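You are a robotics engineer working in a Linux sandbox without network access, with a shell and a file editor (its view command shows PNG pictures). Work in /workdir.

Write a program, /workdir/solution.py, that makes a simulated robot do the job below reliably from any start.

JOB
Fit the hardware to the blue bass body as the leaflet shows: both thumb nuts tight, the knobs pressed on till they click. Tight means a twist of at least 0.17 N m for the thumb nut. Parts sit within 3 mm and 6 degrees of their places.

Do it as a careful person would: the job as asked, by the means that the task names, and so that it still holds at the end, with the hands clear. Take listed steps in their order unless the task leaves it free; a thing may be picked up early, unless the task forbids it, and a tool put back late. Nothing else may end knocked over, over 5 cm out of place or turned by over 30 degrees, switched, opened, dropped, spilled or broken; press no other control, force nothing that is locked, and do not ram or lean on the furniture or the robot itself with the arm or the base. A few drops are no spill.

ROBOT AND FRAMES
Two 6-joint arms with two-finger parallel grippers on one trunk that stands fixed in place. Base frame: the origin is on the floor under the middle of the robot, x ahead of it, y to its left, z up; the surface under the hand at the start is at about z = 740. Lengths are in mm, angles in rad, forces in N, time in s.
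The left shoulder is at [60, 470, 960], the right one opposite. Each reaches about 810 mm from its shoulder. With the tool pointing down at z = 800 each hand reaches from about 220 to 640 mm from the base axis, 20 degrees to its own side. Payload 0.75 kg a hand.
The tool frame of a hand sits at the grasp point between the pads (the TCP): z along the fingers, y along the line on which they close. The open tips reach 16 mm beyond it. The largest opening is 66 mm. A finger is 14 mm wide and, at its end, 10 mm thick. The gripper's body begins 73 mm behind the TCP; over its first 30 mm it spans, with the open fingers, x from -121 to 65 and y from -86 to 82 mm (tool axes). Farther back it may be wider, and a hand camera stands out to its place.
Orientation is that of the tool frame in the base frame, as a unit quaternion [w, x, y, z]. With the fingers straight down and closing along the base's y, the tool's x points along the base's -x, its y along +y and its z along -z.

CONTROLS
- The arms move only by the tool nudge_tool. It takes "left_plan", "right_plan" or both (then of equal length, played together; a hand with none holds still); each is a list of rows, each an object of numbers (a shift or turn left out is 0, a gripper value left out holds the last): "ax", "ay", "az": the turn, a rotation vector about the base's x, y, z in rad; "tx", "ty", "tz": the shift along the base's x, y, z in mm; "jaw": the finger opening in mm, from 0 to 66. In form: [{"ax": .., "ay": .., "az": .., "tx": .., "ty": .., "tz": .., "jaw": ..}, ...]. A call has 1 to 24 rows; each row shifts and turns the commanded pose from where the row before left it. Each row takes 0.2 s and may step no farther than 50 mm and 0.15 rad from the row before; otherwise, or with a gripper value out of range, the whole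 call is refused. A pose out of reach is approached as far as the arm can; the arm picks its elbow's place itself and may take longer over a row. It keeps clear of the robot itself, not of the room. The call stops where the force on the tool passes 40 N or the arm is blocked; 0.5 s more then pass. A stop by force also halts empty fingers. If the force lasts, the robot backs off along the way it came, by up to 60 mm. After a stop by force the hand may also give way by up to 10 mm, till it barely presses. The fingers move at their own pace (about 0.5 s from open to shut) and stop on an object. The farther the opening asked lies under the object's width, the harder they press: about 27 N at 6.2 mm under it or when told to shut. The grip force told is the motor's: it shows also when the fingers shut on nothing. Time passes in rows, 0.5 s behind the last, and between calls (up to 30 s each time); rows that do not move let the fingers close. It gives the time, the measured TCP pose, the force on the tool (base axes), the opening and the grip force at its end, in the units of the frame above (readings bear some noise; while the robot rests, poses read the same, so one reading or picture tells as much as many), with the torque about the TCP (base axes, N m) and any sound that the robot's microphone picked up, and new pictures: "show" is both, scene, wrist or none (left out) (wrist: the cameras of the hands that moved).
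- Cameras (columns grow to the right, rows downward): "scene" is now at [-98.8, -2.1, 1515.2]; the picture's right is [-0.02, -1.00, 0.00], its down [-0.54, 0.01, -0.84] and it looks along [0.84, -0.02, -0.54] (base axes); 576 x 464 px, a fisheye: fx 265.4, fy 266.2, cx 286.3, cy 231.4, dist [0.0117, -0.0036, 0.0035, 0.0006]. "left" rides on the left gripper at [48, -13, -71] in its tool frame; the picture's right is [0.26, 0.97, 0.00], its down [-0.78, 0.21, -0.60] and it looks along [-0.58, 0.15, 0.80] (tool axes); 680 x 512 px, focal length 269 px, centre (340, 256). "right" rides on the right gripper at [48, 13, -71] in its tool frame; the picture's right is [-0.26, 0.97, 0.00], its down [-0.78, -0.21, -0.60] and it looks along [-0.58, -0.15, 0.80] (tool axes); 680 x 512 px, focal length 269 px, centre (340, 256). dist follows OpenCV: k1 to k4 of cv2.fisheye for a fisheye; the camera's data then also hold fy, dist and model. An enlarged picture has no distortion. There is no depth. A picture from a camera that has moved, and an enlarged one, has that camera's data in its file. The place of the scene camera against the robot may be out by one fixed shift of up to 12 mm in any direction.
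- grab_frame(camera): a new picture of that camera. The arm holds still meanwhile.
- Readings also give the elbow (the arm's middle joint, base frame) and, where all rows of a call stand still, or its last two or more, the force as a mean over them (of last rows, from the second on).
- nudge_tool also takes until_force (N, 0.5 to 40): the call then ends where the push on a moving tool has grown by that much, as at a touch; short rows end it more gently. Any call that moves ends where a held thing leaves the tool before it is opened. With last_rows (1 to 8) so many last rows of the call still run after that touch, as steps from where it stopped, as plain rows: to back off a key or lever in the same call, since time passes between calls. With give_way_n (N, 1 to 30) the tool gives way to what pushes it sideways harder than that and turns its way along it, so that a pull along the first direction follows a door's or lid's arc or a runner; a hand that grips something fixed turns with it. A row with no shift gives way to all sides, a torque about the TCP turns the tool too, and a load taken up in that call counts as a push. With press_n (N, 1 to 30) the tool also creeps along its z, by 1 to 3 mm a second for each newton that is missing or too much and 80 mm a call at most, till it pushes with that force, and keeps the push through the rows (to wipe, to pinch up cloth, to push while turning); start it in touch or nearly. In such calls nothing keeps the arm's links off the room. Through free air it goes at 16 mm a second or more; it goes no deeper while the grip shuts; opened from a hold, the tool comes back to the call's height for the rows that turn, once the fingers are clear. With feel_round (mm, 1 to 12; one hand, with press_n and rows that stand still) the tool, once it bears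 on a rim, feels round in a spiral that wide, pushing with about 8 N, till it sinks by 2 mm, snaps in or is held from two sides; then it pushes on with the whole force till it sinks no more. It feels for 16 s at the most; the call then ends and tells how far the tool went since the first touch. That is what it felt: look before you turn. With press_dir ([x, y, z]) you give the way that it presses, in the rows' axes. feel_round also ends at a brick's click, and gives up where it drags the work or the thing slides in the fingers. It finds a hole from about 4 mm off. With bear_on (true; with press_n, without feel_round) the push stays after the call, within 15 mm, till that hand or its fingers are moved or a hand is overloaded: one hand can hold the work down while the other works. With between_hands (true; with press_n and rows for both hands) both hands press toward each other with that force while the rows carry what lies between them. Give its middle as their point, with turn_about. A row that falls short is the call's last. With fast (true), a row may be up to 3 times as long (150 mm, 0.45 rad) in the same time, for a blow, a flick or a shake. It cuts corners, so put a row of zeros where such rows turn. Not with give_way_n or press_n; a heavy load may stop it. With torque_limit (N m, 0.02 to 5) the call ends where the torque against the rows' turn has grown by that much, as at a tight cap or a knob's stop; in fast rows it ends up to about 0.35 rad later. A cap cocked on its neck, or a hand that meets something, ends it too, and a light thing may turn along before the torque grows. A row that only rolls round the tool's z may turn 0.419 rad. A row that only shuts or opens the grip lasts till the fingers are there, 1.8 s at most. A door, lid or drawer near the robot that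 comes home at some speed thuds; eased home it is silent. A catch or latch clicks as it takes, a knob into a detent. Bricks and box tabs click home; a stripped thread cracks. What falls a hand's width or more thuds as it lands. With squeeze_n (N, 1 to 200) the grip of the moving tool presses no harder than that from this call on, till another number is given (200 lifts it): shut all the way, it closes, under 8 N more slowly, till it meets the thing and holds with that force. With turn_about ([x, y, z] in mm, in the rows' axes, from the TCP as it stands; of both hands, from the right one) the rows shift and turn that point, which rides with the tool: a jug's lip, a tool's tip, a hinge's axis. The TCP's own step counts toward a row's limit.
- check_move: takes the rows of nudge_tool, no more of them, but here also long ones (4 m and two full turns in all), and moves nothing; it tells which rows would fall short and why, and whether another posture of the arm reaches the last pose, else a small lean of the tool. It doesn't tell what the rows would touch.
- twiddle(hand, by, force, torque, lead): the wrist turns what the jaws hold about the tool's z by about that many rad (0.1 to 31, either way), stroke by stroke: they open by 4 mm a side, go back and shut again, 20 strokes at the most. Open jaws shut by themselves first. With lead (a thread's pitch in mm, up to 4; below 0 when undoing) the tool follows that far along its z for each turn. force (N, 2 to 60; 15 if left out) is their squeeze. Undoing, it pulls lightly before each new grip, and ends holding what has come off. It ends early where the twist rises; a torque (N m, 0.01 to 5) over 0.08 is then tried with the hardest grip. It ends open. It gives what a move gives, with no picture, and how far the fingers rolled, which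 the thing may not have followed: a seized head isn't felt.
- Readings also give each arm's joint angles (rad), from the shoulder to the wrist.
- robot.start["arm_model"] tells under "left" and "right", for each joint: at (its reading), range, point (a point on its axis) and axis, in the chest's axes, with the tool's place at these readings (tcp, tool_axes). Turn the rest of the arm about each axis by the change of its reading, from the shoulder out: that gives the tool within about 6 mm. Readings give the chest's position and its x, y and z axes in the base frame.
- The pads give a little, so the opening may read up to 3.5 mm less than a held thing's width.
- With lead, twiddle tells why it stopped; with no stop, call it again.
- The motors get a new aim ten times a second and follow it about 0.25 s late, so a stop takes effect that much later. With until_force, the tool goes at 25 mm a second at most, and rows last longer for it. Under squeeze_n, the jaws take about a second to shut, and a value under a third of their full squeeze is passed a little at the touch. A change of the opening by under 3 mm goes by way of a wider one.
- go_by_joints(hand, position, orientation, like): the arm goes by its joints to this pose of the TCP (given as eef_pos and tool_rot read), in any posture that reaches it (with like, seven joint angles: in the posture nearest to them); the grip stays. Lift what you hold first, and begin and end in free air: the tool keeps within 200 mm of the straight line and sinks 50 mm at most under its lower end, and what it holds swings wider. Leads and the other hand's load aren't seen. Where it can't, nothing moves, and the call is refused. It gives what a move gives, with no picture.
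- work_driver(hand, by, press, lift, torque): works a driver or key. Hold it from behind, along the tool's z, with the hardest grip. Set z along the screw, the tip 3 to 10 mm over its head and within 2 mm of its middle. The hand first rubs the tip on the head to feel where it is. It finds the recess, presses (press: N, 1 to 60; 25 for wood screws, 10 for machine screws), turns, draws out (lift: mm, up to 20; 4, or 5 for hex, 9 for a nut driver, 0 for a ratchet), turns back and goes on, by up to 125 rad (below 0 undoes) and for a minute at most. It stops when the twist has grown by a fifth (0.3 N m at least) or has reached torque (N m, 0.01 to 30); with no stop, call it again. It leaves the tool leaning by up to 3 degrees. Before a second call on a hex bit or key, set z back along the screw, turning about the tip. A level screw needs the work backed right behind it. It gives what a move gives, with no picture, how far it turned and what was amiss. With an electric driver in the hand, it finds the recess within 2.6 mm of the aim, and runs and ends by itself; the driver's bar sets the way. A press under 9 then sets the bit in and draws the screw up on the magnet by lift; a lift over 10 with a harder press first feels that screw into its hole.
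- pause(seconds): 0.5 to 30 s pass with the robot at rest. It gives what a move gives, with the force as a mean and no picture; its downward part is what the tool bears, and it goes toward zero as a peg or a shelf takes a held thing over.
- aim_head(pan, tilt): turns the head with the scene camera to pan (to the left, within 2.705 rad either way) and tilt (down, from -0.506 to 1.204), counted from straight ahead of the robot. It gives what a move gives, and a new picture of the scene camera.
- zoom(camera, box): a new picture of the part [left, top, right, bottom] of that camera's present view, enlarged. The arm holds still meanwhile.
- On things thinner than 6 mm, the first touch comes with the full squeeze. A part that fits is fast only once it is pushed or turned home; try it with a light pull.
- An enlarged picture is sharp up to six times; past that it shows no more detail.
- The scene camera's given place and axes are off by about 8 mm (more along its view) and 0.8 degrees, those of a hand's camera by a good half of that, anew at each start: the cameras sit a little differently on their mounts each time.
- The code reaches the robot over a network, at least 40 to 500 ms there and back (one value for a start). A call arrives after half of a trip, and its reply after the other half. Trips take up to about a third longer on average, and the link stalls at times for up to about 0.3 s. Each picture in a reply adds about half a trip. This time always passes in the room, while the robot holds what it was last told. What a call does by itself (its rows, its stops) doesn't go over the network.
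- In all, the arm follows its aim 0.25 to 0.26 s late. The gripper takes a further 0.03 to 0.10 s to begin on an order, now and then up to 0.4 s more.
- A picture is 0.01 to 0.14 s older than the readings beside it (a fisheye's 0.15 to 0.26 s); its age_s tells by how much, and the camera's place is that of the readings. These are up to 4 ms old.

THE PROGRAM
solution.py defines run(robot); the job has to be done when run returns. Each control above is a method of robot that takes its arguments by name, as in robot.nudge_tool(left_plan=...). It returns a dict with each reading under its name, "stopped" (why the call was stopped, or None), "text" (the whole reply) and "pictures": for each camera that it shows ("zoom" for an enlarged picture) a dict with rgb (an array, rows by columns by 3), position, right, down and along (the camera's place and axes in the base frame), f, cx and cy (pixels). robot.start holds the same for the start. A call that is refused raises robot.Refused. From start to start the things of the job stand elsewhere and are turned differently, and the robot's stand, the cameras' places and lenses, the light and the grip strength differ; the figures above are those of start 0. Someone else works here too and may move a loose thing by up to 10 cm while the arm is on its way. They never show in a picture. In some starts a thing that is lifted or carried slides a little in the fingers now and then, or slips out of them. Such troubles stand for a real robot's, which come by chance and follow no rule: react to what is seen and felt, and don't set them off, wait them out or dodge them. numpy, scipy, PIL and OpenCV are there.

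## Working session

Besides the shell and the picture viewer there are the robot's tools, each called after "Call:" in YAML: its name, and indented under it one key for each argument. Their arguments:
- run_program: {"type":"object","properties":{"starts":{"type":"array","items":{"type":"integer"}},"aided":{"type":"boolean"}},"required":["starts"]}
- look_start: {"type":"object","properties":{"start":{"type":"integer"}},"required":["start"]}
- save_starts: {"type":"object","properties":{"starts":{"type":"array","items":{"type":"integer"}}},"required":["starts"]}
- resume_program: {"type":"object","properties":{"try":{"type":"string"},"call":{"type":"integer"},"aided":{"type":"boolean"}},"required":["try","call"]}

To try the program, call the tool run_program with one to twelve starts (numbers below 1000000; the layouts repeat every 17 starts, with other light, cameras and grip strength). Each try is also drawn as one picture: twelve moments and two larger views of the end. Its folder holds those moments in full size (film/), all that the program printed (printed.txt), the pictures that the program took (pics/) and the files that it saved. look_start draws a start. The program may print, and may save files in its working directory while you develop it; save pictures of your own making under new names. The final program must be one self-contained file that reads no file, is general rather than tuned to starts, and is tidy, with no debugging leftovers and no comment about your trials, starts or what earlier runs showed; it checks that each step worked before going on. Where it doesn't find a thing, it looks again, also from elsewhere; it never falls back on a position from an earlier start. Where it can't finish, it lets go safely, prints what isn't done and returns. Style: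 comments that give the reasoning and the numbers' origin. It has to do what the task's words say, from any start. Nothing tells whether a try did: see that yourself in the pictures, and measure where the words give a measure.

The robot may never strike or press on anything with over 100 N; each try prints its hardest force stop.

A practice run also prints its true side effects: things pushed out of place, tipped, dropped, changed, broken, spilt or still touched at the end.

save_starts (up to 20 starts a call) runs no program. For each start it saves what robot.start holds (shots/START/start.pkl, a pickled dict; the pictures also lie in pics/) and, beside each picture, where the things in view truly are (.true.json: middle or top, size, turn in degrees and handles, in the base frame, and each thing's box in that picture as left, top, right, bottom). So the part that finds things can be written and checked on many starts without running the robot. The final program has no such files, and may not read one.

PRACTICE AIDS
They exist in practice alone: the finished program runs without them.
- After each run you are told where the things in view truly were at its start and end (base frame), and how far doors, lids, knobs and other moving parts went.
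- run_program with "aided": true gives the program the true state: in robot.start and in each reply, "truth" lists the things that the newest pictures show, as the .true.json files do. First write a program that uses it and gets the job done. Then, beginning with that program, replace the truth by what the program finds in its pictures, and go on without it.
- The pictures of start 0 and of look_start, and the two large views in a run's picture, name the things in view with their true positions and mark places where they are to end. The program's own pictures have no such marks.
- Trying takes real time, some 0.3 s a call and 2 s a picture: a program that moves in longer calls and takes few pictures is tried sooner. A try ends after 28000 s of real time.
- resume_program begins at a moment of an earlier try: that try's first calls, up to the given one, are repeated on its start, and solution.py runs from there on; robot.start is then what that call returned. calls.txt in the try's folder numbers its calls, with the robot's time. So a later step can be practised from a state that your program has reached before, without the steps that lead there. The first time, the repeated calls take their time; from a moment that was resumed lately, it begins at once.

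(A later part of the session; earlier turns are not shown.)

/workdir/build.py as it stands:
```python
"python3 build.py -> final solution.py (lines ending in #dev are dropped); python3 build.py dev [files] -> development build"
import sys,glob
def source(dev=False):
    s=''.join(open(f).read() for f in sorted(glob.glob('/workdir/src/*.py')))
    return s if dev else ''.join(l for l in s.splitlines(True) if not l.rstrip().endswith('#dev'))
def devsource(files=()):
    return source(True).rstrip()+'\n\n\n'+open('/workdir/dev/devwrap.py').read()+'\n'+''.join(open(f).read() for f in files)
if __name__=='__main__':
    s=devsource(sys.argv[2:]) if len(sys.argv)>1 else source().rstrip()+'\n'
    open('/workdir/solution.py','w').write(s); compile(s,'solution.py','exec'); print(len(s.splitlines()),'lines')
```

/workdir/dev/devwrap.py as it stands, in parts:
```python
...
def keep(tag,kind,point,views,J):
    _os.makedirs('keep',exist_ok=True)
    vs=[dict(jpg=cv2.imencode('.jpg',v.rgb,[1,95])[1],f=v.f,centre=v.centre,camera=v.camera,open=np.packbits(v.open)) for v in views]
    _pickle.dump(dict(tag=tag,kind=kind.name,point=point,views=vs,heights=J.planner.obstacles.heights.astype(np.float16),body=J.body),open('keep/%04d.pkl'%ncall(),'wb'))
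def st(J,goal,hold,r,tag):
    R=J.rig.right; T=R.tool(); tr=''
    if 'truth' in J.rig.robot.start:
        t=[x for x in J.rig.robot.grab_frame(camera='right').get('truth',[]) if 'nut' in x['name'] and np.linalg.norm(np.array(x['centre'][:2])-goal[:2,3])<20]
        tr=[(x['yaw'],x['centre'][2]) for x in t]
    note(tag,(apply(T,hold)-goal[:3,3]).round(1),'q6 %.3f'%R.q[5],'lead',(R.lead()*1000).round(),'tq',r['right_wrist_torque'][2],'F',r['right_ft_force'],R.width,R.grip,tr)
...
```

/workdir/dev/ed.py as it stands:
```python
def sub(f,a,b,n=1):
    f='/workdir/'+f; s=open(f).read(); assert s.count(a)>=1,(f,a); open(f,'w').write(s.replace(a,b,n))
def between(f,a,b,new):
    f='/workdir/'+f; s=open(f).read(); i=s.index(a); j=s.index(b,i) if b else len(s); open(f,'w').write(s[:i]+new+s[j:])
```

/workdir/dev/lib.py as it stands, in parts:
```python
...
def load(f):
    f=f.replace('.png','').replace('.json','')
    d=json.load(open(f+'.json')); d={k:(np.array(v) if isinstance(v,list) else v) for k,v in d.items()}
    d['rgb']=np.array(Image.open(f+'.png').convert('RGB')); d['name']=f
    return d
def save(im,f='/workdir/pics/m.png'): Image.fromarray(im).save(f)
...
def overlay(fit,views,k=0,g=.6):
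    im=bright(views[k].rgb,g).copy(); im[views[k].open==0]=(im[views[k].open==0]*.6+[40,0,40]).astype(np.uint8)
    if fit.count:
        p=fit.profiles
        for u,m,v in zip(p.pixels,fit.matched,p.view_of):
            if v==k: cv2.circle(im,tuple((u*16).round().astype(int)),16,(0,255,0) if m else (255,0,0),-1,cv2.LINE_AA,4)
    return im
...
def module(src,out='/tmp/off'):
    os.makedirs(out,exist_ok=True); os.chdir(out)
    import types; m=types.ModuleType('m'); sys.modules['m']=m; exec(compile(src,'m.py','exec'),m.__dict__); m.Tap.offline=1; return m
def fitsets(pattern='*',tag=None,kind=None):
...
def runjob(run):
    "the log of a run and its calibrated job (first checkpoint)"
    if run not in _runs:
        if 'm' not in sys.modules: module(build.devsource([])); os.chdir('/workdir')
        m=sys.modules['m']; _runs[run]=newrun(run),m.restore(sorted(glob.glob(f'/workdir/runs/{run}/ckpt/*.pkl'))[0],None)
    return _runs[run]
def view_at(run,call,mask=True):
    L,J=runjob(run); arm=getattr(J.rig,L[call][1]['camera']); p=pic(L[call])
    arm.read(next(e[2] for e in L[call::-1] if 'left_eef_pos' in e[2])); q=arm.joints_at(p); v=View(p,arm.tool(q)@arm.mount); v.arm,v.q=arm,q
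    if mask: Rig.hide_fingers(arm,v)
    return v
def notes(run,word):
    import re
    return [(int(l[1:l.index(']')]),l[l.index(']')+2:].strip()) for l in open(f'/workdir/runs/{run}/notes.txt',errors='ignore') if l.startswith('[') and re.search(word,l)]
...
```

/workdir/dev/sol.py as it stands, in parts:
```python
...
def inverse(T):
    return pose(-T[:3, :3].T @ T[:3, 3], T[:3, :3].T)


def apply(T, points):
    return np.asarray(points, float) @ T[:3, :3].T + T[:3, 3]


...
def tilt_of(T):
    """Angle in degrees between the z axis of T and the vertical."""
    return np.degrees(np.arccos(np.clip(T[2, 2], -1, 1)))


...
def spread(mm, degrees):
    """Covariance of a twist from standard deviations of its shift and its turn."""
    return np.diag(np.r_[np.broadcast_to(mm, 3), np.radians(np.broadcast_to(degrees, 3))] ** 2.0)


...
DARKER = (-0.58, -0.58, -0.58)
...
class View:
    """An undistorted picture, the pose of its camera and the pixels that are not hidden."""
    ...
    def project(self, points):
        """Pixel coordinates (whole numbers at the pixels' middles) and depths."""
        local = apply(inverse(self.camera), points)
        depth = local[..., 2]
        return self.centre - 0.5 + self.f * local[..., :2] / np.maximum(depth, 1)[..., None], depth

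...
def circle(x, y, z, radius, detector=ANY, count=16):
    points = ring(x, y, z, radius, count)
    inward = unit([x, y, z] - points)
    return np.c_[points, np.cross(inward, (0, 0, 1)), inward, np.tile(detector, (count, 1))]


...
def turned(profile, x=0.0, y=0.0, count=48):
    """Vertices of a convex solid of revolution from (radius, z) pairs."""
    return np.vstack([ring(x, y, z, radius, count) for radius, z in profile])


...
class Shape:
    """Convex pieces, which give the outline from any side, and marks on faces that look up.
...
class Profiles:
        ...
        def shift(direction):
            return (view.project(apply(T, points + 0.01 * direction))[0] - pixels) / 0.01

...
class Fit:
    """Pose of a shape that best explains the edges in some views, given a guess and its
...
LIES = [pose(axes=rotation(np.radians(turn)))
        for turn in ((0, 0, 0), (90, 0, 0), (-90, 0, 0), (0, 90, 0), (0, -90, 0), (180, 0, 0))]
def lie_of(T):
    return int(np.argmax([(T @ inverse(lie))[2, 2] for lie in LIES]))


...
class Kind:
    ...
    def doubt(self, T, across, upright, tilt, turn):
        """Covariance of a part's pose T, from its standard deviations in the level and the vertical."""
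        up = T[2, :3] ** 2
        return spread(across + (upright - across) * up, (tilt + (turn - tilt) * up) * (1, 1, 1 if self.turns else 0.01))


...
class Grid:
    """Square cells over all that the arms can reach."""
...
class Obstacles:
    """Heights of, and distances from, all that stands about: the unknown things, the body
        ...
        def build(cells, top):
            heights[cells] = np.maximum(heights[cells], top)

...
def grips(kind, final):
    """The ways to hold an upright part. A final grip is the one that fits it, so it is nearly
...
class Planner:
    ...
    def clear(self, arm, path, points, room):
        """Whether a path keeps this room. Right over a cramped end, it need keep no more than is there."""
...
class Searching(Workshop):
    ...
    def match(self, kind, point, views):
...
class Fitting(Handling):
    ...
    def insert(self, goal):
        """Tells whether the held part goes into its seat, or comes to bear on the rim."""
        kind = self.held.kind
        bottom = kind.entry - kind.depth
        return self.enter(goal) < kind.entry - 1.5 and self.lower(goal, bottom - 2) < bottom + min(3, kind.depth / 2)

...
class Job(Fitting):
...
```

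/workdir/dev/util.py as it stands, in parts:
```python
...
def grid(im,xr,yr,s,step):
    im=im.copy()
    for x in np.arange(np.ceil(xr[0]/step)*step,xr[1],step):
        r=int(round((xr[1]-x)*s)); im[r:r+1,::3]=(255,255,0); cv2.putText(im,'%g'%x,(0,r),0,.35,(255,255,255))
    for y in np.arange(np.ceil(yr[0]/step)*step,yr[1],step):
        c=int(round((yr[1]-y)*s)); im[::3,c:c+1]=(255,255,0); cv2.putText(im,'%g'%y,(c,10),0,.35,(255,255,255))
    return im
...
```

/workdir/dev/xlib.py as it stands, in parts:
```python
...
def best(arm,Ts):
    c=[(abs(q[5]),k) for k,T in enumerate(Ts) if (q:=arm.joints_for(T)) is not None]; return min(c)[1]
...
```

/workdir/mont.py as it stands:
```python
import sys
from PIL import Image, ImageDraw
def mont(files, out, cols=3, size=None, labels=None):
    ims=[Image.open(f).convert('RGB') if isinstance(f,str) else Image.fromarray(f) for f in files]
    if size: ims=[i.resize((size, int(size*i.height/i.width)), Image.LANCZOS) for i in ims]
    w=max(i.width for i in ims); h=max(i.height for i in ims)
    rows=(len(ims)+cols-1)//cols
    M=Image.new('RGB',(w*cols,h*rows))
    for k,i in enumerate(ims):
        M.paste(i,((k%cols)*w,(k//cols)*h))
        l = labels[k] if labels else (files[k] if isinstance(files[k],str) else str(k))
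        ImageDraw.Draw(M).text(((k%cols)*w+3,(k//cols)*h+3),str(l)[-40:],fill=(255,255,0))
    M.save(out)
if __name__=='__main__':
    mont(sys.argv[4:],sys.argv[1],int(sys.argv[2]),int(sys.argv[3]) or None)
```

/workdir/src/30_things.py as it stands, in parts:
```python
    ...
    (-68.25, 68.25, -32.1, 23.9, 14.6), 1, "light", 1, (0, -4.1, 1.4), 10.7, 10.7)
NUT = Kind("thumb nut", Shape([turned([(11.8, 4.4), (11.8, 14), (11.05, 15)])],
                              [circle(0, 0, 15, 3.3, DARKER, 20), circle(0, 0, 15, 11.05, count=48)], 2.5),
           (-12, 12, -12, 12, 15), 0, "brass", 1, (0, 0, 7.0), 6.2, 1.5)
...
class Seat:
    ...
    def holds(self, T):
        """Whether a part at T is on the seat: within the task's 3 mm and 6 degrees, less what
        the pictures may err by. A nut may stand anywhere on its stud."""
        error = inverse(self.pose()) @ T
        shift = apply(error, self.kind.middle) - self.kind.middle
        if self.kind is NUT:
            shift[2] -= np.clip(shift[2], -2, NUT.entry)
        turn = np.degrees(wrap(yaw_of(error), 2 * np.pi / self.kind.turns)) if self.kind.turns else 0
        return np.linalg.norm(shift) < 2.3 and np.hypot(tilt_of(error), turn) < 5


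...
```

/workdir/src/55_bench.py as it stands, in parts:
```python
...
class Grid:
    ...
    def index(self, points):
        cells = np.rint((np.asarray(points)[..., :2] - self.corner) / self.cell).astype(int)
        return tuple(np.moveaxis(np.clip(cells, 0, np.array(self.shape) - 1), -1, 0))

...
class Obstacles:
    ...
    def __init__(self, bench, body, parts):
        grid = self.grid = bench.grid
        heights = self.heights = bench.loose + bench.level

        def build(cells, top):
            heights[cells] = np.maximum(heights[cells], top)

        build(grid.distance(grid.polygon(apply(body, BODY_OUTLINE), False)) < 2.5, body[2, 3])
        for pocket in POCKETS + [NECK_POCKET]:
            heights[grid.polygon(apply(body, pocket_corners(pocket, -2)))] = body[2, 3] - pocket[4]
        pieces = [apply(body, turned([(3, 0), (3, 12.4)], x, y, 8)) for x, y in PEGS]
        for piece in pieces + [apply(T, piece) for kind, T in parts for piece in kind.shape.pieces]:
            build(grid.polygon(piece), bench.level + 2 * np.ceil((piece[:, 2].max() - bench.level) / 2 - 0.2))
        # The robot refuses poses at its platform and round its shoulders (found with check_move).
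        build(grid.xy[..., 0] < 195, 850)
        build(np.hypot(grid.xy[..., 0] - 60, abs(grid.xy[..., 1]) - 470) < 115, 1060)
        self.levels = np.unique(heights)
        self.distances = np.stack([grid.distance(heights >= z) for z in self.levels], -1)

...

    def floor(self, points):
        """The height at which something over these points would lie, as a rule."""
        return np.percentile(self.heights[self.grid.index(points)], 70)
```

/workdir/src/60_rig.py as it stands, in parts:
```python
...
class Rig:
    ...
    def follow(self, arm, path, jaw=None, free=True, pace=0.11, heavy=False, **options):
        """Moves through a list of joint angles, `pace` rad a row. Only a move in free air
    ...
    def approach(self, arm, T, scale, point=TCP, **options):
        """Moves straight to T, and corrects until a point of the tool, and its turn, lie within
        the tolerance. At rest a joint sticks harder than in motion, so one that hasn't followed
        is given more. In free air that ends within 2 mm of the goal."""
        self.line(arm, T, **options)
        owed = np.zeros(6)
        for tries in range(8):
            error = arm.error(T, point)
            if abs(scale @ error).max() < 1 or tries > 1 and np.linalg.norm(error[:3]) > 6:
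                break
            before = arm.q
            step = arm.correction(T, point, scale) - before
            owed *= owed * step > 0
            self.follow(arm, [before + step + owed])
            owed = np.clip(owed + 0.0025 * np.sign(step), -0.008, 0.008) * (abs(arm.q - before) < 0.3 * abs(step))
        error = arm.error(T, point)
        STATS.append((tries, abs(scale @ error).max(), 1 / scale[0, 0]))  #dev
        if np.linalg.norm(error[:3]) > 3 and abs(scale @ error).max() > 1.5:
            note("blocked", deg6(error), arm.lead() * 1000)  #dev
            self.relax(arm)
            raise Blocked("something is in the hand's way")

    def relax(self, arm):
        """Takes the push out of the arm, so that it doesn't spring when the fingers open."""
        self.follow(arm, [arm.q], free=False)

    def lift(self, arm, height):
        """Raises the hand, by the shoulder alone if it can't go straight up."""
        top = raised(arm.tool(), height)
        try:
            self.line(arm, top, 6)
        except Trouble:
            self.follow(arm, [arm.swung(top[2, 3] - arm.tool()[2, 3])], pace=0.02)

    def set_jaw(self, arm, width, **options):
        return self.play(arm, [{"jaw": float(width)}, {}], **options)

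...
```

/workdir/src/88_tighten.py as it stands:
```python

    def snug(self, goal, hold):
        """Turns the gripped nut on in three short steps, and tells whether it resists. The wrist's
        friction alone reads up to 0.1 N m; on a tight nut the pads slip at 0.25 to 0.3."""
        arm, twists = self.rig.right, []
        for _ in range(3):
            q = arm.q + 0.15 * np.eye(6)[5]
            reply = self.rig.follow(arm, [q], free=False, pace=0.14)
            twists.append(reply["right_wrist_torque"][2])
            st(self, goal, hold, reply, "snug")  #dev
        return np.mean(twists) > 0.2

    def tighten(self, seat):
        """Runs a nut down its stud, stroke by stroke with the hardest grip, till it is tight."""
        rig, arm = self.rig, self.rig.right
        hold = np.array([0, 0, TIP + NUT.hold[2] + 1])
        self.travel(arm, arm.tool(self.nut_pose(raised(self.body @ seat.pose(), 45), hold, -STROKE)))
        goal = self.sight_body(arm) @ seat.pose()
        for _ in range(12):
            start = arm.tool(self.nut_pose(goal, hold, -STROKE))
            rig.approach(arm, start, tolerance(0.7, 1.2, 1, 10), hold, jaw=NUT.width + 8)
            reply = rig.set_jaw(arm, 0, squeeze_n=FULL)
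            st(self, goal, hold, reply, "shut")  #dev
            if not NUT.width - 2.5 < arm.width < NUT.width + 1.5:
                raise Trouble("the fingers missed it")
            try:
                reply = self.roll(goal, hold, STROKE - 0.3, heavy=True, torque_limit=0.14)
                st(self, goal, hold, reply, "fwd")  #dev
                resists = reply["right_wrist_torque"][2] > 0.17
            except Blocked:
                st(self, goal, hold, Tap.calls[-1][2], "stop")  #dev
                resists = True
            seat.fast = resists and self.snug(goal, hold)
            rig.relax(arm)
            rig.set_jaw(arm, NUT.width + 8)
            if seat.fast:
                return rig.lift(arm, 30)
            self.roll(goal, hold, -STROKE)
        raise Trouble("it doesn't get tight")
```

```bash
cd /workdir && ls runs/024_start6*/keep runs/024_start7*/keep runs/022*/keep runs/023*/keep 2>/dev/null; du -sh runs; df -h . | tail -1; cat dev/smoke.py; cat dev/lib.py
```

```text
runs/022_start58/keep:
0162.pkl
0170.pkl
0177.pkl

runs/022_start59/keep:
0138.pkl

runs/022_start62/keep:
0122.pkl

runs/022_start63/keep:
0130.pkl
0137.pkl
0144.pkl
0152.pkl
0171.pkl
0180.pkl
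0198.pkl
0207.pkl
0225.pkl
0234.pkl

runs/024_start64/keep:
0771.pkl

runs/024_start65/keep:
0152.pkl
0204.pkl
0212.pkl
0250.pkl
0272.pkl
0749.pkl
0757.pkl
0800.pkl
0808.pkl
0902.pkl
0911.pkl
0920.pkl
0927.pkl
0934.pkl
0941.pkl
0974.pkl
0983.pkl
0991.pkl
0999.pkl
1006.pkl

runs/024_start67/keep:
0772.pkl
0810.pkl
0818.pkl
0829.pkl
0867.pkl
0875.pkl
0886.pkl
0925.pkl
0932.pkl
0943.pkl
0982.pkl
0989.pkl
0999.pkl
1037.pkl
1045.pkl
1055.pkl
1094.pkl
1105.pkl
1144.pkl
1151.pkl

runs/024_start69/keep:
0134.pkl
0686.pkl

runs/024_start70/keep:
0132.pkl

runs/024_start71/keep:
0283.pkl
0290.pkl
0305.pkl
0319.pkl
0333.pkl
0348.pkl
0363.pkl
0378.pkl
7.1G	runs
/dev/vda        252G  8.7G   73G  11% /
"runs a dev main against a kinematic stand-in (no physics, fits stubbed) from a surveyed checkpoint: python3 dev/smoke.py run [dev files]"
from lib import *
import time
run=sys.argv[1]; m=module(build.devsource(['/workdir/'+f for f in sys.argv[2:]]),'/tmp/smoke')
old=m.restore(sorted(glob.glob(f'/workdir/runs/{run}/ckpt/*.pkl'))[0],None)
class Bot:
    start=newrun(run)[0][2]; Refused=ValueError
fresh=m.Job; J=fresh(Bot); J.rig=old.rig; J.body,J.bench,J.mapped=old.body,old.bench,True
for a in J.rig.arms: a.rebase()
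J.loose=[m.Part(p.kind,m.flat_pose(*p.T[:2,3],J.bench.level,m.yaw_of(p.T))) for p in old.loose]
rig=J.rig; rig.lenses=Bot.start['pictures']; J.update(); N=[0]
def play(arm,rows,**o):
    N[0]+=1
    if 'jaw' in rows[0]: arm.width=rows[0]['jaw'] or getattr(J,'_w',20)
    return dict(text='',stopped=None,right_ft_force=0,right_wrist_torque=[0,0,.4])
real=type(rig).follow
def follow(arm,path,jaw=None,free=True,**o):
    assert all(q is not None for q in path); r=real(rig,arm,path,jaw,False,**o); q=arm.q; arm.q=path[-1].copy()
    if J.held and J.held.kind is m.NUT and abs(arm.q-q)[[0,2,3,4,5]].max()==0 and q[1]>arm.q[1]: arm.q=q
    if J.held and J.held.kind is m.KNOB and not free: rig.clicks+=1
    if o.get('torque_limit') and np.random.rand()<.3: raise m.Blocked('torque')
    return r
def call(control,**kw):
    N[0]+=1; a=getattr(rig,kw['camera']); p=dict(rig.lenses[a.side]); C=m.Arm.chain(a,a.q)[0]@a.given_mount
    p.update(position=C[:3,3],right=C[:3,0],down=C[:3,1],along=C[:3,2]); return dict(pictures={a.side:p,'zoom':p})
rig.follow,rig.play,rig.call=follow,play,call
pick=fresh.pick
def pick2(s,arm,part,grip): J._w=grip.width; return pick(s,arm,part,grip)
fresh.pick=pick2
class FakeFit:
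    def __init__(s,views,shape,guess,cov): np.linalg.cholesky(cov); s.T,s.cov,s.support,s.count,s.missed=guess,cov*.01,np.float64(.9),100,5
m.Fit=FakeFit; m.draw=m.keep=m.drawdiff=lambda *a:None; m.st=m.checkpoint=lambda *a:None; fresh.survey=fresh.take_stock=lambda s,*a,**k:None
m.Tap.calls=[(0,0,dict(right_ft_force=0))]; m.resumed=lambda r:J; m.Job=lambda r:J
t=time.time(); m.main(Bot); print('calls',N[0],'fitted',len(J.fitted()),'%.0f s'%(time.time()-t)); os.system('grep -a "TROUBLE\|relay" /tmp/smoke/notes.txt | cut -c1-150')
import sys; sys.path.insert(0,'/workdir'); sys.path.insert(0,'/workdir/dev')
import build, pickle, glob, json, os
from PIL import Image
from mont import mont
open('/workdir/dev/sol.py','w').write(build.source())
from sol import *
np.set_printoptions(precision=2,suppress=True,linewidth=170)
def load(f):
    f=f.replace('.png','').replace('.json','')
    d=json.load(open(f+'.json')); d={k:(np.array(v) if isinstance(v,list) else v) for k,v in d.items()}
    d['rgb']=np.array(Image.open(f+'.png').convert('RGB')); d['name']=f
    return d
def save(im,f='/workdir/pics/m.png'): Image.fromarray(im).save(f)
def bright(im,g=.6): return (255*(im/255.)**g).astype(np.uint8)
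def oldrun(run):
    "start dict and list of (camera, picture, readings, tag) of an exploration run"
    L=pickle.load(open(f'/workdir/runs/{run}/log.pkl','rb')); st=dict(L[0][2])
    st['pictures']={c:load(f'/workdir/runs/{run}/pics/000_{c}') for c in('left','right','scene')}
    fs=[f for f in sorted(glob.glob(f'/workdir/runs/{run}/pics/*.png')) if not os.path.basename(f).startswith('000')]
    E=[e for e in L[1:] if e[3]]; assert len(E)==len(fs),(len(E),len(fs))
    return st,[(e[1].get('camera','scene'),load(f),e[2],e[4]) for e,f in zip(E,fs)]
def overlay(fit,views,k=0,g=.6):
    im=bright(views[k].rgb,g).copy(); im[views[k].open==0]=(im[views[k].open==0]*.6+[40,0,40]).astype(np.uint8)
    if fit.count:
        p=fit.profiles
        for u,m,v in zip(p.pixels,fit.matched,p.view_of):
            if v==k: cv2.circle(im,tuple((u*16).round().astype(int)),16,(0,255,0) if m else (255,0,0),-1,cv2.LINE_AA,4)
    return im
def rectify(view,T,xr,yr,z,s,step=None):
    X,Y=np.meshgrid(np.arange(xr[0],xr[1],1/s),np.arange(yr[1],yr[0],-1/s))
    im=sample(view.rgb,view.project(apply(T,np.stack([X,Y,np.full_like(X,z)],-1)))[0],cv2.INTER_CUBIC).copy()
    if step:
        for x in np.arange(np.ceil(xr[0]/step)*step,xr[1],step):
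            c=int(round((x-xr[0])*s)); im[::4,c:c+1]=(255,255,0); cv2.putText(im,'%g'%x,(c,10),0,.35,(0,255,255))
        for y in np.arange(np.ceil(yr[0]/step)*step,yr[1],step):
            r=int(round((yr[1]-y)*s)); im[r:r+1,::4]=(255,255,0); cv2.putText(im,'%g'%y,(0,r),0,.35,(0,255,255))
    return im
def plot(series,f='/workdir/pics/m.png',w=1700,h=190):
    "series: list of panels, each a list of 1-d arrays"
    cols=[(255,80,80),(80,255,80),(90,160,255),(255,255,0),(255,0,255)]; out=[]
    for panel in series:
        im=np.zeros((h,w,3),np.uint8); lo=min(np.nanmin(a) for a in panel); hi=max(np.nanmax(a) for a in panel)+1e-9
        st=10**np.floor(np.log10((hi-lo)/2)); st*=2 if (hi-lo)/st>10 else 1
        Y=lambda v:int(h-6-(v-lo)/(hi-lo)*(h-12))
        for g in np.arange(np.ceil(lo/st)*st,hi,st): im[Y(g)]=50; cv2.putText(im,'%g'%round(g,4),(0,Y(g)+4),0,.35,(200,200,200))
        for a,c in zip(panel,cols):
            p=[(int(35+k*(w-45)/max(1,len(a)-1)),Y(v)) for k,v in enumerate(a) if v==v]
            cv2.polylines(im,[np.array(p)],False,c,1,cv2.LINE_AA)
            for u in p: cv2.circle(im,u,2,c,-1)
        im[-1]=200; out.append(im)
    save(np.vstack(out),f)
def newrun(run):
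    "calls of a run made with devwrap, pictures filled in lazily by pics()"
    L=pickle.load(open(f'/workdir/runs/{run}/log.pkl','rb'))
    fs=sorted(glob.glob(f'/workdir/runs/{run}/pics/*.png'),key=lambda f:int(os.path.basename(f).split('_')[0]))
    first=[f for f in fs if os.path.basename(f).startswith('000_')]; fs=[f for f in fs if f not in first]
    for c in L[0][2]['pictures']: L[0][2]['pictures'][c]['rgb']=np.array(Image.open(f'/workdir/runs/{run}/pics/000_{c}.png').convert('RGB'))
    E=[p for e in L[1:] for p in e[2]['pictures'].values()]
    if len(E)!=len(fs): print('pictures',len(E),'files',len(fs))
    for p,f in zip(E,fs): p['file']=f
    return L
def pic(e):
    p=dict(list(e[2]['pictures'].values())[0]); p['rgb']=np.array(Image.open(p['file']).convert('RGB')); return p
class Replay:
    "serves the logged replies of a run in their order"
    class Refused(Exception): pass
    def __init__(s,run,first=0):
        s.L=newrun(run); s.k=first; s.start=s.L[0][2]
    def __getattr__(s,name):
        if name.startswith('__'): raise AttributeError(name)
        def f(**kw):
            s.k+=1; n,_,r=s.L[s.k]; assert n==name,(s.k,n,name); r=dict(r)
            r['pictures']={c:pic(s.L[s.k]) for c in r['pictures']}; return r
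        return f
def module(src,out='/tmp/off'):
    os.makedirs(out,exist_ok=True); os.chdir(out)
    import types; m=types.ModuleType('m'); sys.modules['m']=m; exec(compile(src,'m.py','exec'),m.__dict__); m.Tap.offline=1; return m
def fitsets(pattern='*',tag=None,kind=None):
    out=[]
    for f in sorted(glob.glob(f'/workdir/dev/fits_{pattern}.pkl')):
        for d in pickle.load(open(f,'rb')):
            if (tag is None or d['tag'] in tag) and (kind is None or d['kind']==kind):
                vs=[]
                for v in d['views']:
                    rgb=cv2.imdecode(v['jpg'],1); w=View(dict(rgb=rgb,f=v['f'],cx=v['centre'][0],cy=v['centre'][1]),v['camera']); w.open=np.unpackbits(v['open'])[:w.open.size].reshape(w.open.shape); vs.append(w)
                d['views']=vs; out.append(d)
    return out
_runs={}
def runjob(run):
    "the log of a run and its calibrated job (first checkpoint)"
    if run not in _runs:
        if 'm' not in sys.modules: module(build.devsource([])); os.chdir('/workdir')
        m=sys.modules['m']; _runs[run]=newrun(run),m.restore(sorted(glob.glob(f'/workdir/runs/{run}/ckpt/*.pkl'))[0],None)
    return _runs[run]
def view_at(run,call,mask=True):
    L,J=runjob(run); arm=getattr(J.rig,L[call][1]['camera']); p=pic(L[call])
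    arm.read(next(e[2] for e in L[call::-1] if 'left_eef_pos' in e[2])); q=arm.joints_at(p); v=View(p,arm.tool(q)@arm.mount); v.arm,v.q=arm,q
    if mask: Rig.hide_fingers(arm,v)
    return v
def notes(run,word):
    import re
    return [(int(l[1:l.index(']')]),l[l.index(']')+2:].strip()) for l in open(f'/workdir/runs/{run}/notes.txt',errors='ignore') if l.startswith('[') and re.search(word,l)]
def lastvec(s): return np.array(s[s.rindex('[')+1:s.rindex(']')].split(),float)
def untw(v): return from_twist(np.r_[v[:3],np.radians(v[3:])])
```

```bash
cd /workdir && for r in runs/024_start{64,65,66,67,68,69,71}; do echo $r; grep -a "snug\|\] stop\|fwd" $r/notes.txt | sed 's/np.float64//g' | awk '{for(i=1;i<=NF;i++) if($i=="tq") printf "%s:%s ", substr($2,1,2), $(i+1); if($2=="snug") g=$0} END{print ""}'; grep -a "snug" $r/notes.txt | head -1 | cut -c1-200; done; tail -30 notes.txt 2>/dev/null
```

```text
runs/024_start64
fw:0.09 fw:0.01 fw:0.13 fw:0.01 fw:-0.02 st:-0.25 sn:0.35 sn:0.32 sn:0.3 fw:0.08 fw:0.0 fw:-0.04 fw:-0.03 fw:-0.02 st:0.01 sn:0.24 sn:0.21 sn:0.05 st:-0.06 sn:0.29 sn:0.18 sn:0.06 st:-0.06 sn:0.31 sn:0.23 sn:0.06 
[246] snug [-3.   0.5 -1.6] q6 0.634 lead [-0.  0. -1. -1.  0. 77.] tq 0.35 F [1.6, -0.8, 1.4] 23.1 33.1 [(34.0, 794.0)]
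runs/024_start65
fw:0.07 fw:0.1 fw:0.16 fw:0.09 fw:0.06 st:-0.16 sn:0.45 sn:0.39 sn:0.32 fw:0.0 fw:0.0 fw:-0.01 fw:0.05 fw:0.07 st:0.01 sn:0.19 sn:0.12 sn:0.18 st:-0.16 sn:0.27 sn:0.27 sn:0.16 
[356] snug [-0.7 -0.1 -0.4] q6 0.473 lead [-4. -0.  0. 10. -0. 71.] tq 0.45 F [2.2, 0.5, 0.4] 23.0 33.5 [(-176.0, 794.0)]
runs/024_start66
fw:-0.03 fw:-0.06 fw:-0.07 fw:0.08 fw:0.0 st:-0.07 sn:0.22 sn:0.13 sn:0.12 st:-0.02 sn:0.23 sn:0.25 sn:0.08 st:-0.03 sn:0.19 sn:0.09 sn:0.02 st:-0.03 sn:0.34 sn:0.15 sn:0.07 st:-0.06 sn:0.29 sn:0.16 sn:0.15 st:-0.09 sn:0.33 sn:0.28 sn:0.19 fw:-0.04 fw:0.03 fw:-0.02 fw:-0.01 fw:0.05 st:-0.03 sn:0.3 sn:0.1 sn:0.2 
[250] snug [-0.8  0.1 -1.1] q6 0.384 lead [-2. -0.  0.  2. -5. 38.] tq 0.22 F [-3.9, -0.5, 0.4] 23.2 29.1 [(48.0, 794.0)]
runs/024_start67
fw:-0.01 fw:0.05 fw:-0.01 fw:0.05 fw:0.09 st:-0.23 sn:0.4 sn:0.33 sn:0.34 fw:0.05 fw:-0.07 fw:0.0 fw:0.03 fw:0.01 st:0.02 sn:0.33 sn:0.26 sn:0.19 
[231] snug [-1.2 -0.  -1.6] q6 0.480 lead [-3. -0. -0.  7. -0. 60.] tq 0.4 F [4.0, 3.2, -0.2] 22.9 33.1 [(-75.0, 794.0)]
runs/024_start68
fw:0.12 fw:-0.03 fw:0.01 fw:-0.03 fw:0.0 st:-0.12 sn:0.36 sn:0.38 sn:0.29 fw:0.03 fw:-0.01 fw:-0.01 fw:-0.03 fw:0.02 st:-0.11 sn:0.3 sn:0.26 sn:0.18 
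[229] snug [-0.7  0.2 -0.8] q6 0.257 lead [-0. -0.  0. -0. -0. 74.] tq 0.36 F [1.9, 0.9, 1.9] 22.9 27.8 [(19.0, 794.0)]
runs/024_start69
fw:0.05 fw:0.09 fw:0.01 fw:0.03 fw:-0.01 st:-0.07 sn:0.3 sn:0.21 sn:0.14 fw:0.04 fw:0.1 fw:0.06 fw:0.08 fw:0.07 st:-0.18 sn:0.33 sn:0.17 sn:0.17 
[255] snug [-0.1 -0.4 -0.3] q6 0.710 lead [-1. -0.  0.  2. -1. 50.] tq 0.3 F [0.0, 0.3, 0.9] 22.9 26.9 [(132.0, 794.0)]
runs/024_start71
fw:0.01 fw:0.04 fw:0.11 fw:0.0 fw:0.06 st:-0.22 sn:0.33 sn:0.37 sn:0.41 
[241] snug [ 0.2 -0.6 -0.1] q6 0.450 lead [-3. -0.  0.  6. -2. 68.] tq 0.33 F [-4.7, -3.9, 1.2] 23.0 33.2 [(50.0, 794.0)]
```

```bash
cd /workdir && cp -r src /tmp/src_ctx9 && cat > /tmp/e1.py <<'EOF'
import sys; sys.path.insert(0,'/workdir/dev')
from ed import *
# ground map
between('src/55_bench.py','        heights = self.heights = bench.loose + bench.level','        def build','        heights = np.full(grid.shape, bench.level)\n\n')
sub('src/55_bench.py','''        # The robot refuses poses''','''        self.ground = heights.copy()
        heights = np.maximum(heights, bench.loose + bench.level)
        # The robot refuses poses''')
between('src/55_bench.py','    def floor(self, points):',None,'''    def floor(self, points):
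        """The height at which something over these points would lie, as a rule. The unknown
        things don't count, as it may be one of them."""
        return np.percentile(self.ground[self.grid.index(points)], 70, axis=-1)
''')
# nut neck
sub('src/30_things.py','''Shape([turned([(11.8, 4.4), (11.8, 14), (11.05, 15)])],
                              [circle(0, 0, 15, 3.3, DARKER, 20), circle(0, 0, 15, 11.05, count=48)], 2.5),''','''Shape([turned([(11.8, 4.4), (11.8, 14), (11.05, 15)])],
                              [circle(0, 0, 15, 3.3, DARKER, 20), circle(0, 0, 15, 11.05, count=48)], 2.5),''')
# holds
sub('src/30_things.py','''        if self.kind is NUT:
            shift[2] -= np.clip(shift[2], -2, NUT.entry)
''','''        shift[2] -= np.clip(shift[2], -2.5, NUT.entry if self.kind is NUT else 1)
''')
sub('src/30_things.py','''less what
        the pictures may err by. A nut may stand anywhere on its stud."""''','''less what
        the pictures may err by. They tell its height least well, and it can't be under its seat;
        a nut may stand anywhere on its stud."""''')
# approach
sub('src/60_rig.py','''        for tries in range(8):
            error = arm.error(T, point)
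            if abs(scale @ error).max() < 1 or tries > 1 and np.linalg.norm(error[:3]) > 6:
                break
''','''        for tries in range(12):
            error = arm.error(T, point)
            off = np.linalg.norm(error[:3])
            if abs(scale @ error).max() < 1 or tries > 1 and off > 6 or tries > 7 and off < 3:
                break
''')
# snug
between('src/88_tighten.py','    def snug(','    def tighten(','''    def snug(self, goal, hold):
        """Turns the gripped nut on in short steps, and tells whether it resists. The wrist's
        friction alone reads up to 0.16 N m; on a tight nut the pads slip at about 0.3."""
        arm = self.rig.right
        for step in (0.25, 0.15, 0.15):
            reply = self.rig.follow(arm, [arm.q + step * np.eye(6)[5]], free=False, pace=0.14)
            st(self, goal, hold, reply, "snug")  #dev
            if reply["right_wrist_torque"][2] > 0.23:
                return True
        return False

''')
sub('src/88_tighten.py','''            rig.relax(arm)
            rig.set_jaw(arm, NUT.width + 8)
            if seat.fast:
                return rig.lift(arm, 30)
''','''            if not seat.fast:  # on a tight nut the twist stays on till the fingers are off it
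                rig.relax(arm)
            rig.set_jaw(arm, NUT.width + 8)
            if seat.fast:
                return rig.lift(arm, 30)
''')
EOF
python3 /tmp/e1.py; ls runs/024_start71/fits | tail -40 | tr '\n' ' '; python3 mont.py pics/m.png 3 500 runs/024_start71/fits/0290_locate*.jpg runs/024_start71/fits/029[2-9]_hover*.jpg runs/024_start71/fits/0305_locate[01].jpg
```

```text
0290_locate0.jpg 0290_locate1.jpg 0290_locate2.jpg 0293_hover_thumb_nut.jpg 0298_diff105.jpg 0298_diff392.jpg 0305_locate0.jpg 0305_locate1.jpg 0305_locate2.jpg 0307_hover_thumb_nut.jpg 0312_diff104.jpg 0312_diff394.jpg 0319_locate0.jpg 0319_locate1.jpg 0319_locate2.jpg 0321_hover_thumb_nut.jpg 0326_diff102.jpg 0326_diff395.jpg 0333_locate0.jpg 0333_locate1.jpg 0333_locate2.jpg 0336_hover_thumb_nut.jpg 0341_diff104.jpg 0341_diff394.jpg 0348_locate0.jpg 0348_locate1.jpg 0348_locate2.jpg 0351_hover_thumb_nut.jpg 0356_diff105.jpg 0356_diff394.jpg 0363_locate0.jpg 0363_locate1.jpg 0363_locate2.jpg 0366_hover_thumb_nut.jpg 0371_diff106.jpg 0371_diff393.jpg 0378_locate0.jpg 0378_locate1.jpg 0378_locate2.jpg 0380_hover_thumb_nut.jpg 
```

View /workdir/pics/m.png

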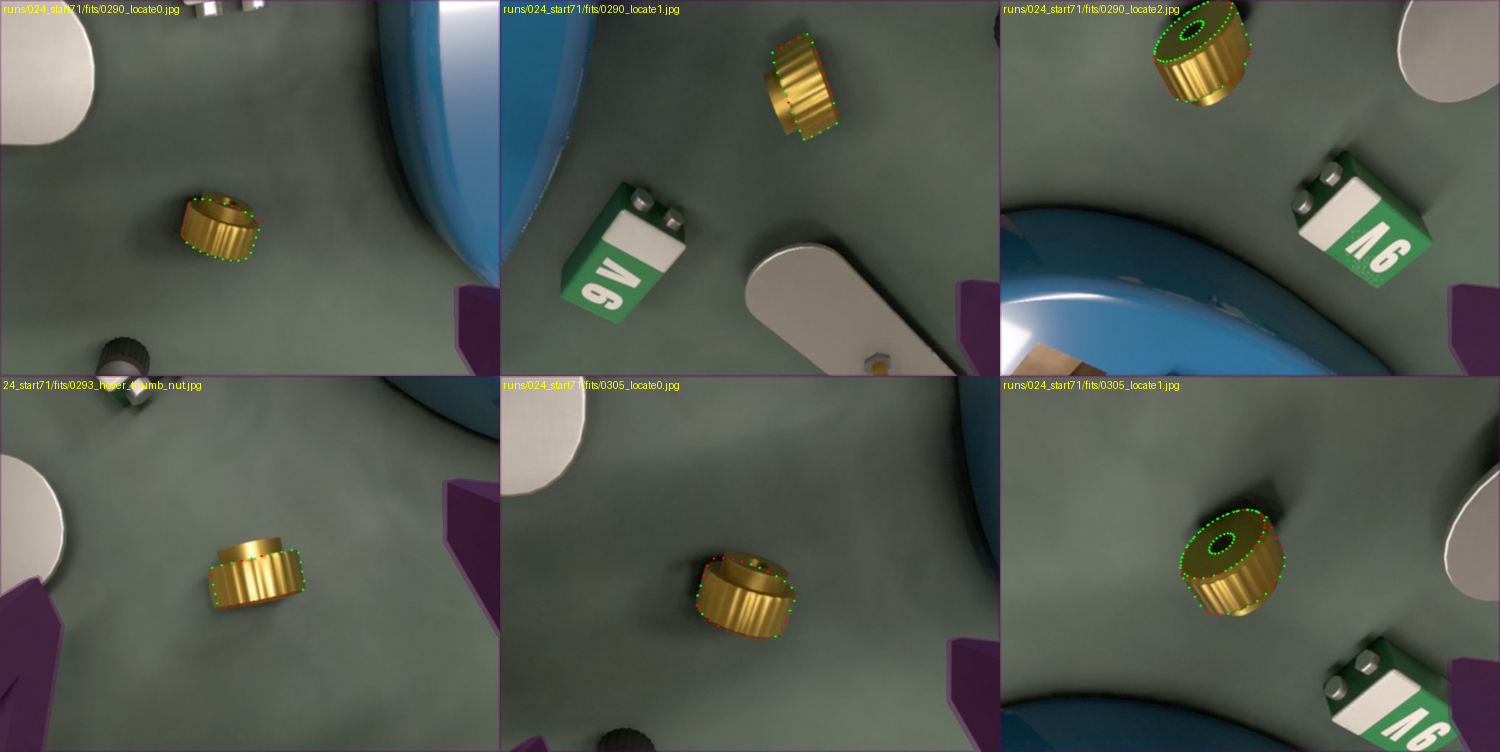

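```bash
cd /workdir/dev && cat > t_match.py <<'EOF'
from lib import *
import time,types
m=module(build.devsource([])); m.draw=lambda *a:None
def load_keep(f):
    d=pickle.load(open(f,'rb')); vs=[]
    for v in d['views']:
        w=m.View(dict(rgb=cv2.imdecode(v['jpg'],1),f=v['f'],cx=v['centre'][0],cy=v['centre'][1]),v['camera']); w.open=np.unpackbits(v['open'])[:w.open.size].reshape(w.open.shape); vs.append(w)
    g=m.Grid(2.0); b=types.SimpleNamespace(grid=g,level=d['body'][2,3]-42,loose=np.zeros(g.shape)); ob=m.Obstacles(b,d['body'],[])
    if 'ground' in d: ob.ground=d['ground'].astype(float)
    J=m.Job.__new__(m.Job); J.planner=types.SimpleNamespace(obstacles=ob); J.body=d['body']; J.bench=b
    return J,next(k for k in vars(m).values() if isinstance(k,m.Kind) and k.name==d['kind']),d['point'],vs
if __name__=='__main__':
  for a in sys.argv[1:]:
    for f in sorted(glob.glob('/workdir/runs/%s/keep/%s.pkl'%tuple(a.split(':')))):
        J,kind,p,vs=load_keep(f); t=time.time(); out=[]; m.note=lambda *a:out.append(a[-1])
        if not vs: continue
        s,sup,T=J.match(kind,p,vs); l=m.lie_of(T)
        print(f[14:25],f[-8:-4],kind.name,s,round(sup,2),'lie',l,'tilt %.1f'%m.tilt_of(T@m.inverse(m.LIES[l])),'mid',m.apply(T,kind.middle).round(),'from',p[:2].round(),'low %.1f'%m.apply(T,kind.points)[:,2].min(),out,'%.0fs'%(time.time()-t))
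EOF
sed -i 's/heights=J.planner.obstacles.heights/ground=J.planner.obstacles.ground/' devwrap.py
cat > t55.py <<'EOF'
from t_match import *
S=[]
for c in ('0305','0319','0333','0363'):
    J,kind,p,vs=load_keep('/workdir/runs/024_start71/keep/%s.pkl'%c); m.note=lambda *a:0
    T=J.match(kind,p,vs)[2]; S+=[(v,T) for v in vs]
def shape(R,z0,z1,ch,r,zb):
    return m.Shape([m.turned([(R,z0),(R,z1-ch*1.3),(R-ch,z1)]),m.turned([(r,zb),(r,z0)])],[m.circle(0,0,z1,3.3,m.DARKER,20),m.circle(0,0,z1,R-ch,count=48)],1.2)
def score(p):
    sh=shape(*p); fs=[m.Fit([v],sh,T,m.NUT.doubt(T,1,1,1.5,1.5)) for v,T in S]
    return np.mean([np.mean(np.exp(-.5*(f.misfit/.8)**2)) for f in fs]),np.mean([f.support for f in fs])
p=np.array([11.8,4.4,15,.75,8,0.]); best=score(p); print(best)
for it in range(3):
    for k in (0,1,3,4,5):
        for d in (.3,-.3):
            while True:
                q=p.copy(); q[k]+=d/(1+it); s=score(q)
                if s[0]>best[0]: p,best=q,s
                else: break
    print(p,best)
sh=shape(*p); ims=[]
for v,T in S[:6]:
    f=m.Fit([v],sh,T,m.NUT.doubt(T,1,1,1.5,1.5)); c=v.project(m.apply(T,m.NUT.middle))[0].astype(int); im=np.pad(overlay(f,[v],g=.8),((90,90),(90,90),(0,0)))[c[1]:c[1]+180,c[0]:c[0]+180]; ims.append(cv2.resize(im,None,fx=2.5,fy=2.5))
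save(np.vstack([np.hstack(ims[:3]),np.hstack(ims[3:])]))
EOF
python3 -W ignore t55.py
```

```text
(np.float64(0.6536601246664103), np.float64(0.7651948421161218))
[12.1   4.1  15.    0.75  8.6   0.  ] (np.float64(0.680800995461046), np.float64(0.7869107444083204))
[12.1   4.4  15.    0.9   8.45  0.  ] (np.float64(0.7287938320399087), np.float64(0.8281549721667999))
[12.2   4.4  15.    0.9   8.45  0.  ] (np.float64(0.7304822234641614), np.float64(0.8472317094608403))
```

View /workdir/pics/m.png

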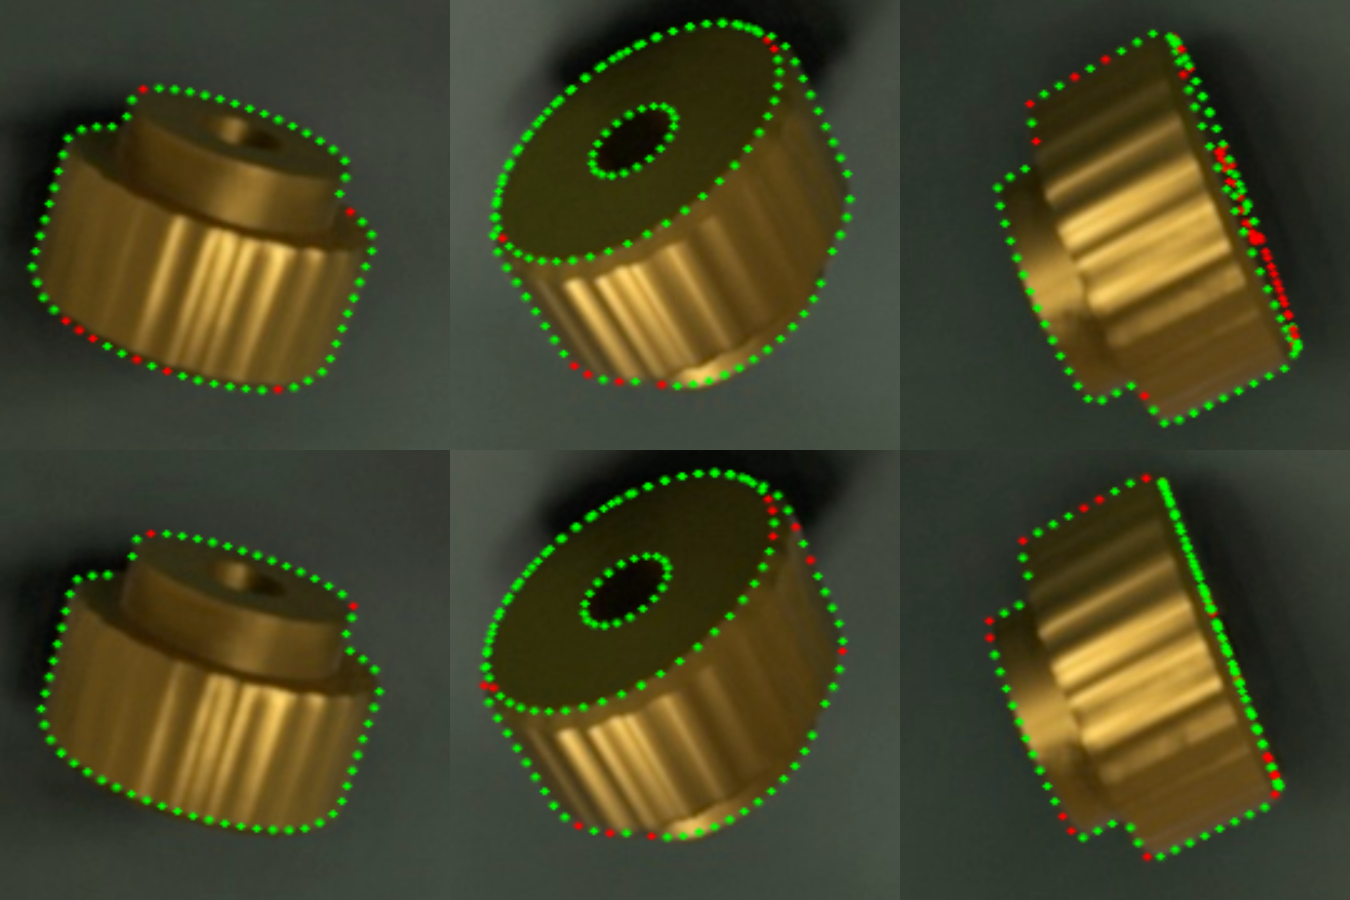

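```bash
cd /workdir/dev && cat > t56.py <<'EOF'
from lib import *
D=fitsets(kind='thumb nut'); print(len(D),{d['tag'] for d in D},D[0].keys())
old=NUT.shape
def shape(R,ch,step): return Shape([turned([(R,4.4),(R,14),(R-ch,15)]),turned([(8.4,0),(8.4,4.4)])],[circle(0,0,15,3.3,DARKER,20),circle(0,0,15,R-ch,count=48)],step)
for name,sh in (('old',old),('12 .9 1.5',shape(12,.9,1.5)),('11.9 .8 1.5',shape(11.9,.8,1.5)),('12 .9 2',shape(12,.9,2))):
    out={}
    for d in D:
        f=Fit(d['views'],sh,d['guess'],d['cov']); g=Fit(d['views'],old,d['guess'],d['cov']); out.setdefault(d['tag'],[]).append(np.r_[f.support,f.count,(f.T-g.T)[:3,3]])
    print(name,{k:(np.mean(v,0),np.min(v,0)[0].round(2)) for k,v in out.items()})
EOF
python3 -W ignore t56.py
```

```text
Traceback (most recent call last):
  File "/workdir/dev/t56.py", line 2, in <module>
    D=fitsets(kind='thumb nut'); print(len(D),{d['tag'] for d in D},D[0].keys())
                                                                    ~^^^
IndexError: list index out of range
```

```bash
cd /workdir/dev && python3 -W ignore -c "
from lib import *
import collections
D=fitsets(); print(collections.Counter((d['tag'],d['kind']) for d in D)); print(D[0].keys())"; ls /workdir/runs/024_start64/fits | grep -i nut | tr '\n' ' '
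```

```text
Counter({('landmarks', None): 40, ('hover_saddle', None): 28, ('held', 'saddle'): 26, ('hover_pickup', None): 14, ('landmarks', 'saddle'): 13, ('seat_bridge', 'saddle'): 13, ('held', 'pickup'): 12, ('seat_saddle', None): 8, ('hover_bridge', None): 6, ('landmarks', 'pickup'): 6, ('landmarks', 'bridge'): 4, ('held', 'bridge'): 4, ('seat_bridge', None): 4, ('seat_pickup', None): 3, ('hover_battery', None): 3, ('hover_thumb rest', None): 2, ('held', 'thumb rest'): 2, ('landmarks', 'battery'): 2, ('held', 'battery'): 2, ('seat_battery', None): 2, ('hover_control plate', None): 2, ('landmarks', 'control plate'): 2, ('held', 'control plate'): 2, ('landmarks', 'thumb rest'): 1, ('seat_thumb rest', None): 1})
dict_keys(['run', 'call', 'tag', 'T', 'support', 'kind', 'views'])
0082_inspect_thumb_nut.jpg 0090_inspect_thumb_nut.jpg 0147_hover_thumb_nut.jpg 0175_seat_thumb_nut.jpg 0175_seat_thumb_nut1.jpg 0260_seat_thumb_nut.jpg 0260_seat_thumb_nut1.jpg 0266_hover_thumb_nut.jpg 0291_seat_thumb_nut.jpg 0291_seat_thumb_nut1.jpg 0404_seat_thumb_nut.jpg 0404_seat_thumb_nut1.jpg 
```

```bash
cd /workdir/dev && cat > t56.py <<'EOF'
from lib import *
old=NUT.shape; D=[]
for run in ['024_start%d'%k for k in (64,65,66,67,68,69,71)]:
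    L,J=runjob(run); nuts=[p.T for p in J.loose if p.kind.name=='thumb nut']
    for c,l in notes(run,'hover thumb nut|inspect thumb nut|held thumb nut')[:9]:
        v=view_at(run,c); tag=l.split()[0]
        if tag=='held':
            v.camera=v.arm.mount; T=inverse(grips(NUT,True)[0].T); cov=spread((1.2,1.2,1.2),(1,1,.01))
        else:
            T=min(nuts,key=lambda T:np.linalg.norm(v.project(T[:3,3])[0]-(340,256))); cov=NUT.doubt(T,4,1.5,.5,3)
        g=Fit([v],old,T,cov)
        if g.support>.5: D.append((tag,v,T,cov,g))
    _r=sys.modules['lib']._runs; _r.clear()
def shape(R,ch,step): return Shape([turned([(R,4.4),(R,14),(R-ch,15)]),turned([(8.4,0),(8.4,4.4)])],[circle(0,0,15,3.3,DARKER,20),circle(0,0,15,R-ch,count=48)],step)
for name,sh in (('old',old),('12 .9 1.5',shape(12,.9,1.5)),('11.9 .8 1.5',shape(11.9,.8,1.5)),('12 .9 2',shape(12,.9,2))):
    out={}
    for tag,v,T,cov,g in D:
        f=Fit([v],sh,T,cov); out.setdefault(tag,[]).append(np.r_[f.support,f.count,(f.T-g.T)[:3,3]])
    print(name,{k:(len(v),np.mean(v,0),np.min(v,0)[0].round(2)) for k,v in out.items()})
EOF
python3 -W ignore t56.py | sed 's/array//g;s/np.float64//g'
```

```text
old {'inspect': (14, ([ 0.84, 83.43,  0.  ,  0.  ,  0.  ]), (0.79)), 'hover': (14, ([ 0.83, 82.14,  0.  ,  0.  ,  0.  ]), (0.79)), 'held': (24, ([ 0.93, 74.17,  0.  ,  0.  ,  0.  ]), (0.89))}
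12 .9 1.5 {'inspect': (14, ([  0.85, 101.86,   0.02,   0.01,  -0.64]), (0.76)), 'hover': (14, ([ 0.79, 95.5 ,  0.07,  0.2 , -0.64]), (0.69)), 'held': (24, ([ 0.93, 86.33, -0.13, -0.04,  0.31]), (0.89))}
11.9 .8 1.5 {'inspect': (14, ([ 0.82, 97.93,  0.02,  0.03, -0.53]), (0.72)), 'hover': (14, ([ 0.79, 94.71,  0.04,  0.14, -0.5 ]), (0.72)), 'held': (24, ([ 0.92, 86.25, -0.18, -0.04,  0.32]), (0.87))}
12 .9 2 {'inspect': (14, ([ 0.87, 93.36,  0.  ,  0.  , -0.61]), (0.78)), 'hover': (14, ([ 0.83, 89.43,  0.07,  0.16, -0.6 ]), (0.75)), 'held': (24, ([ 0.94, 80.08, -0.24, -0.04,  0.4 ]), (0.9))}
```

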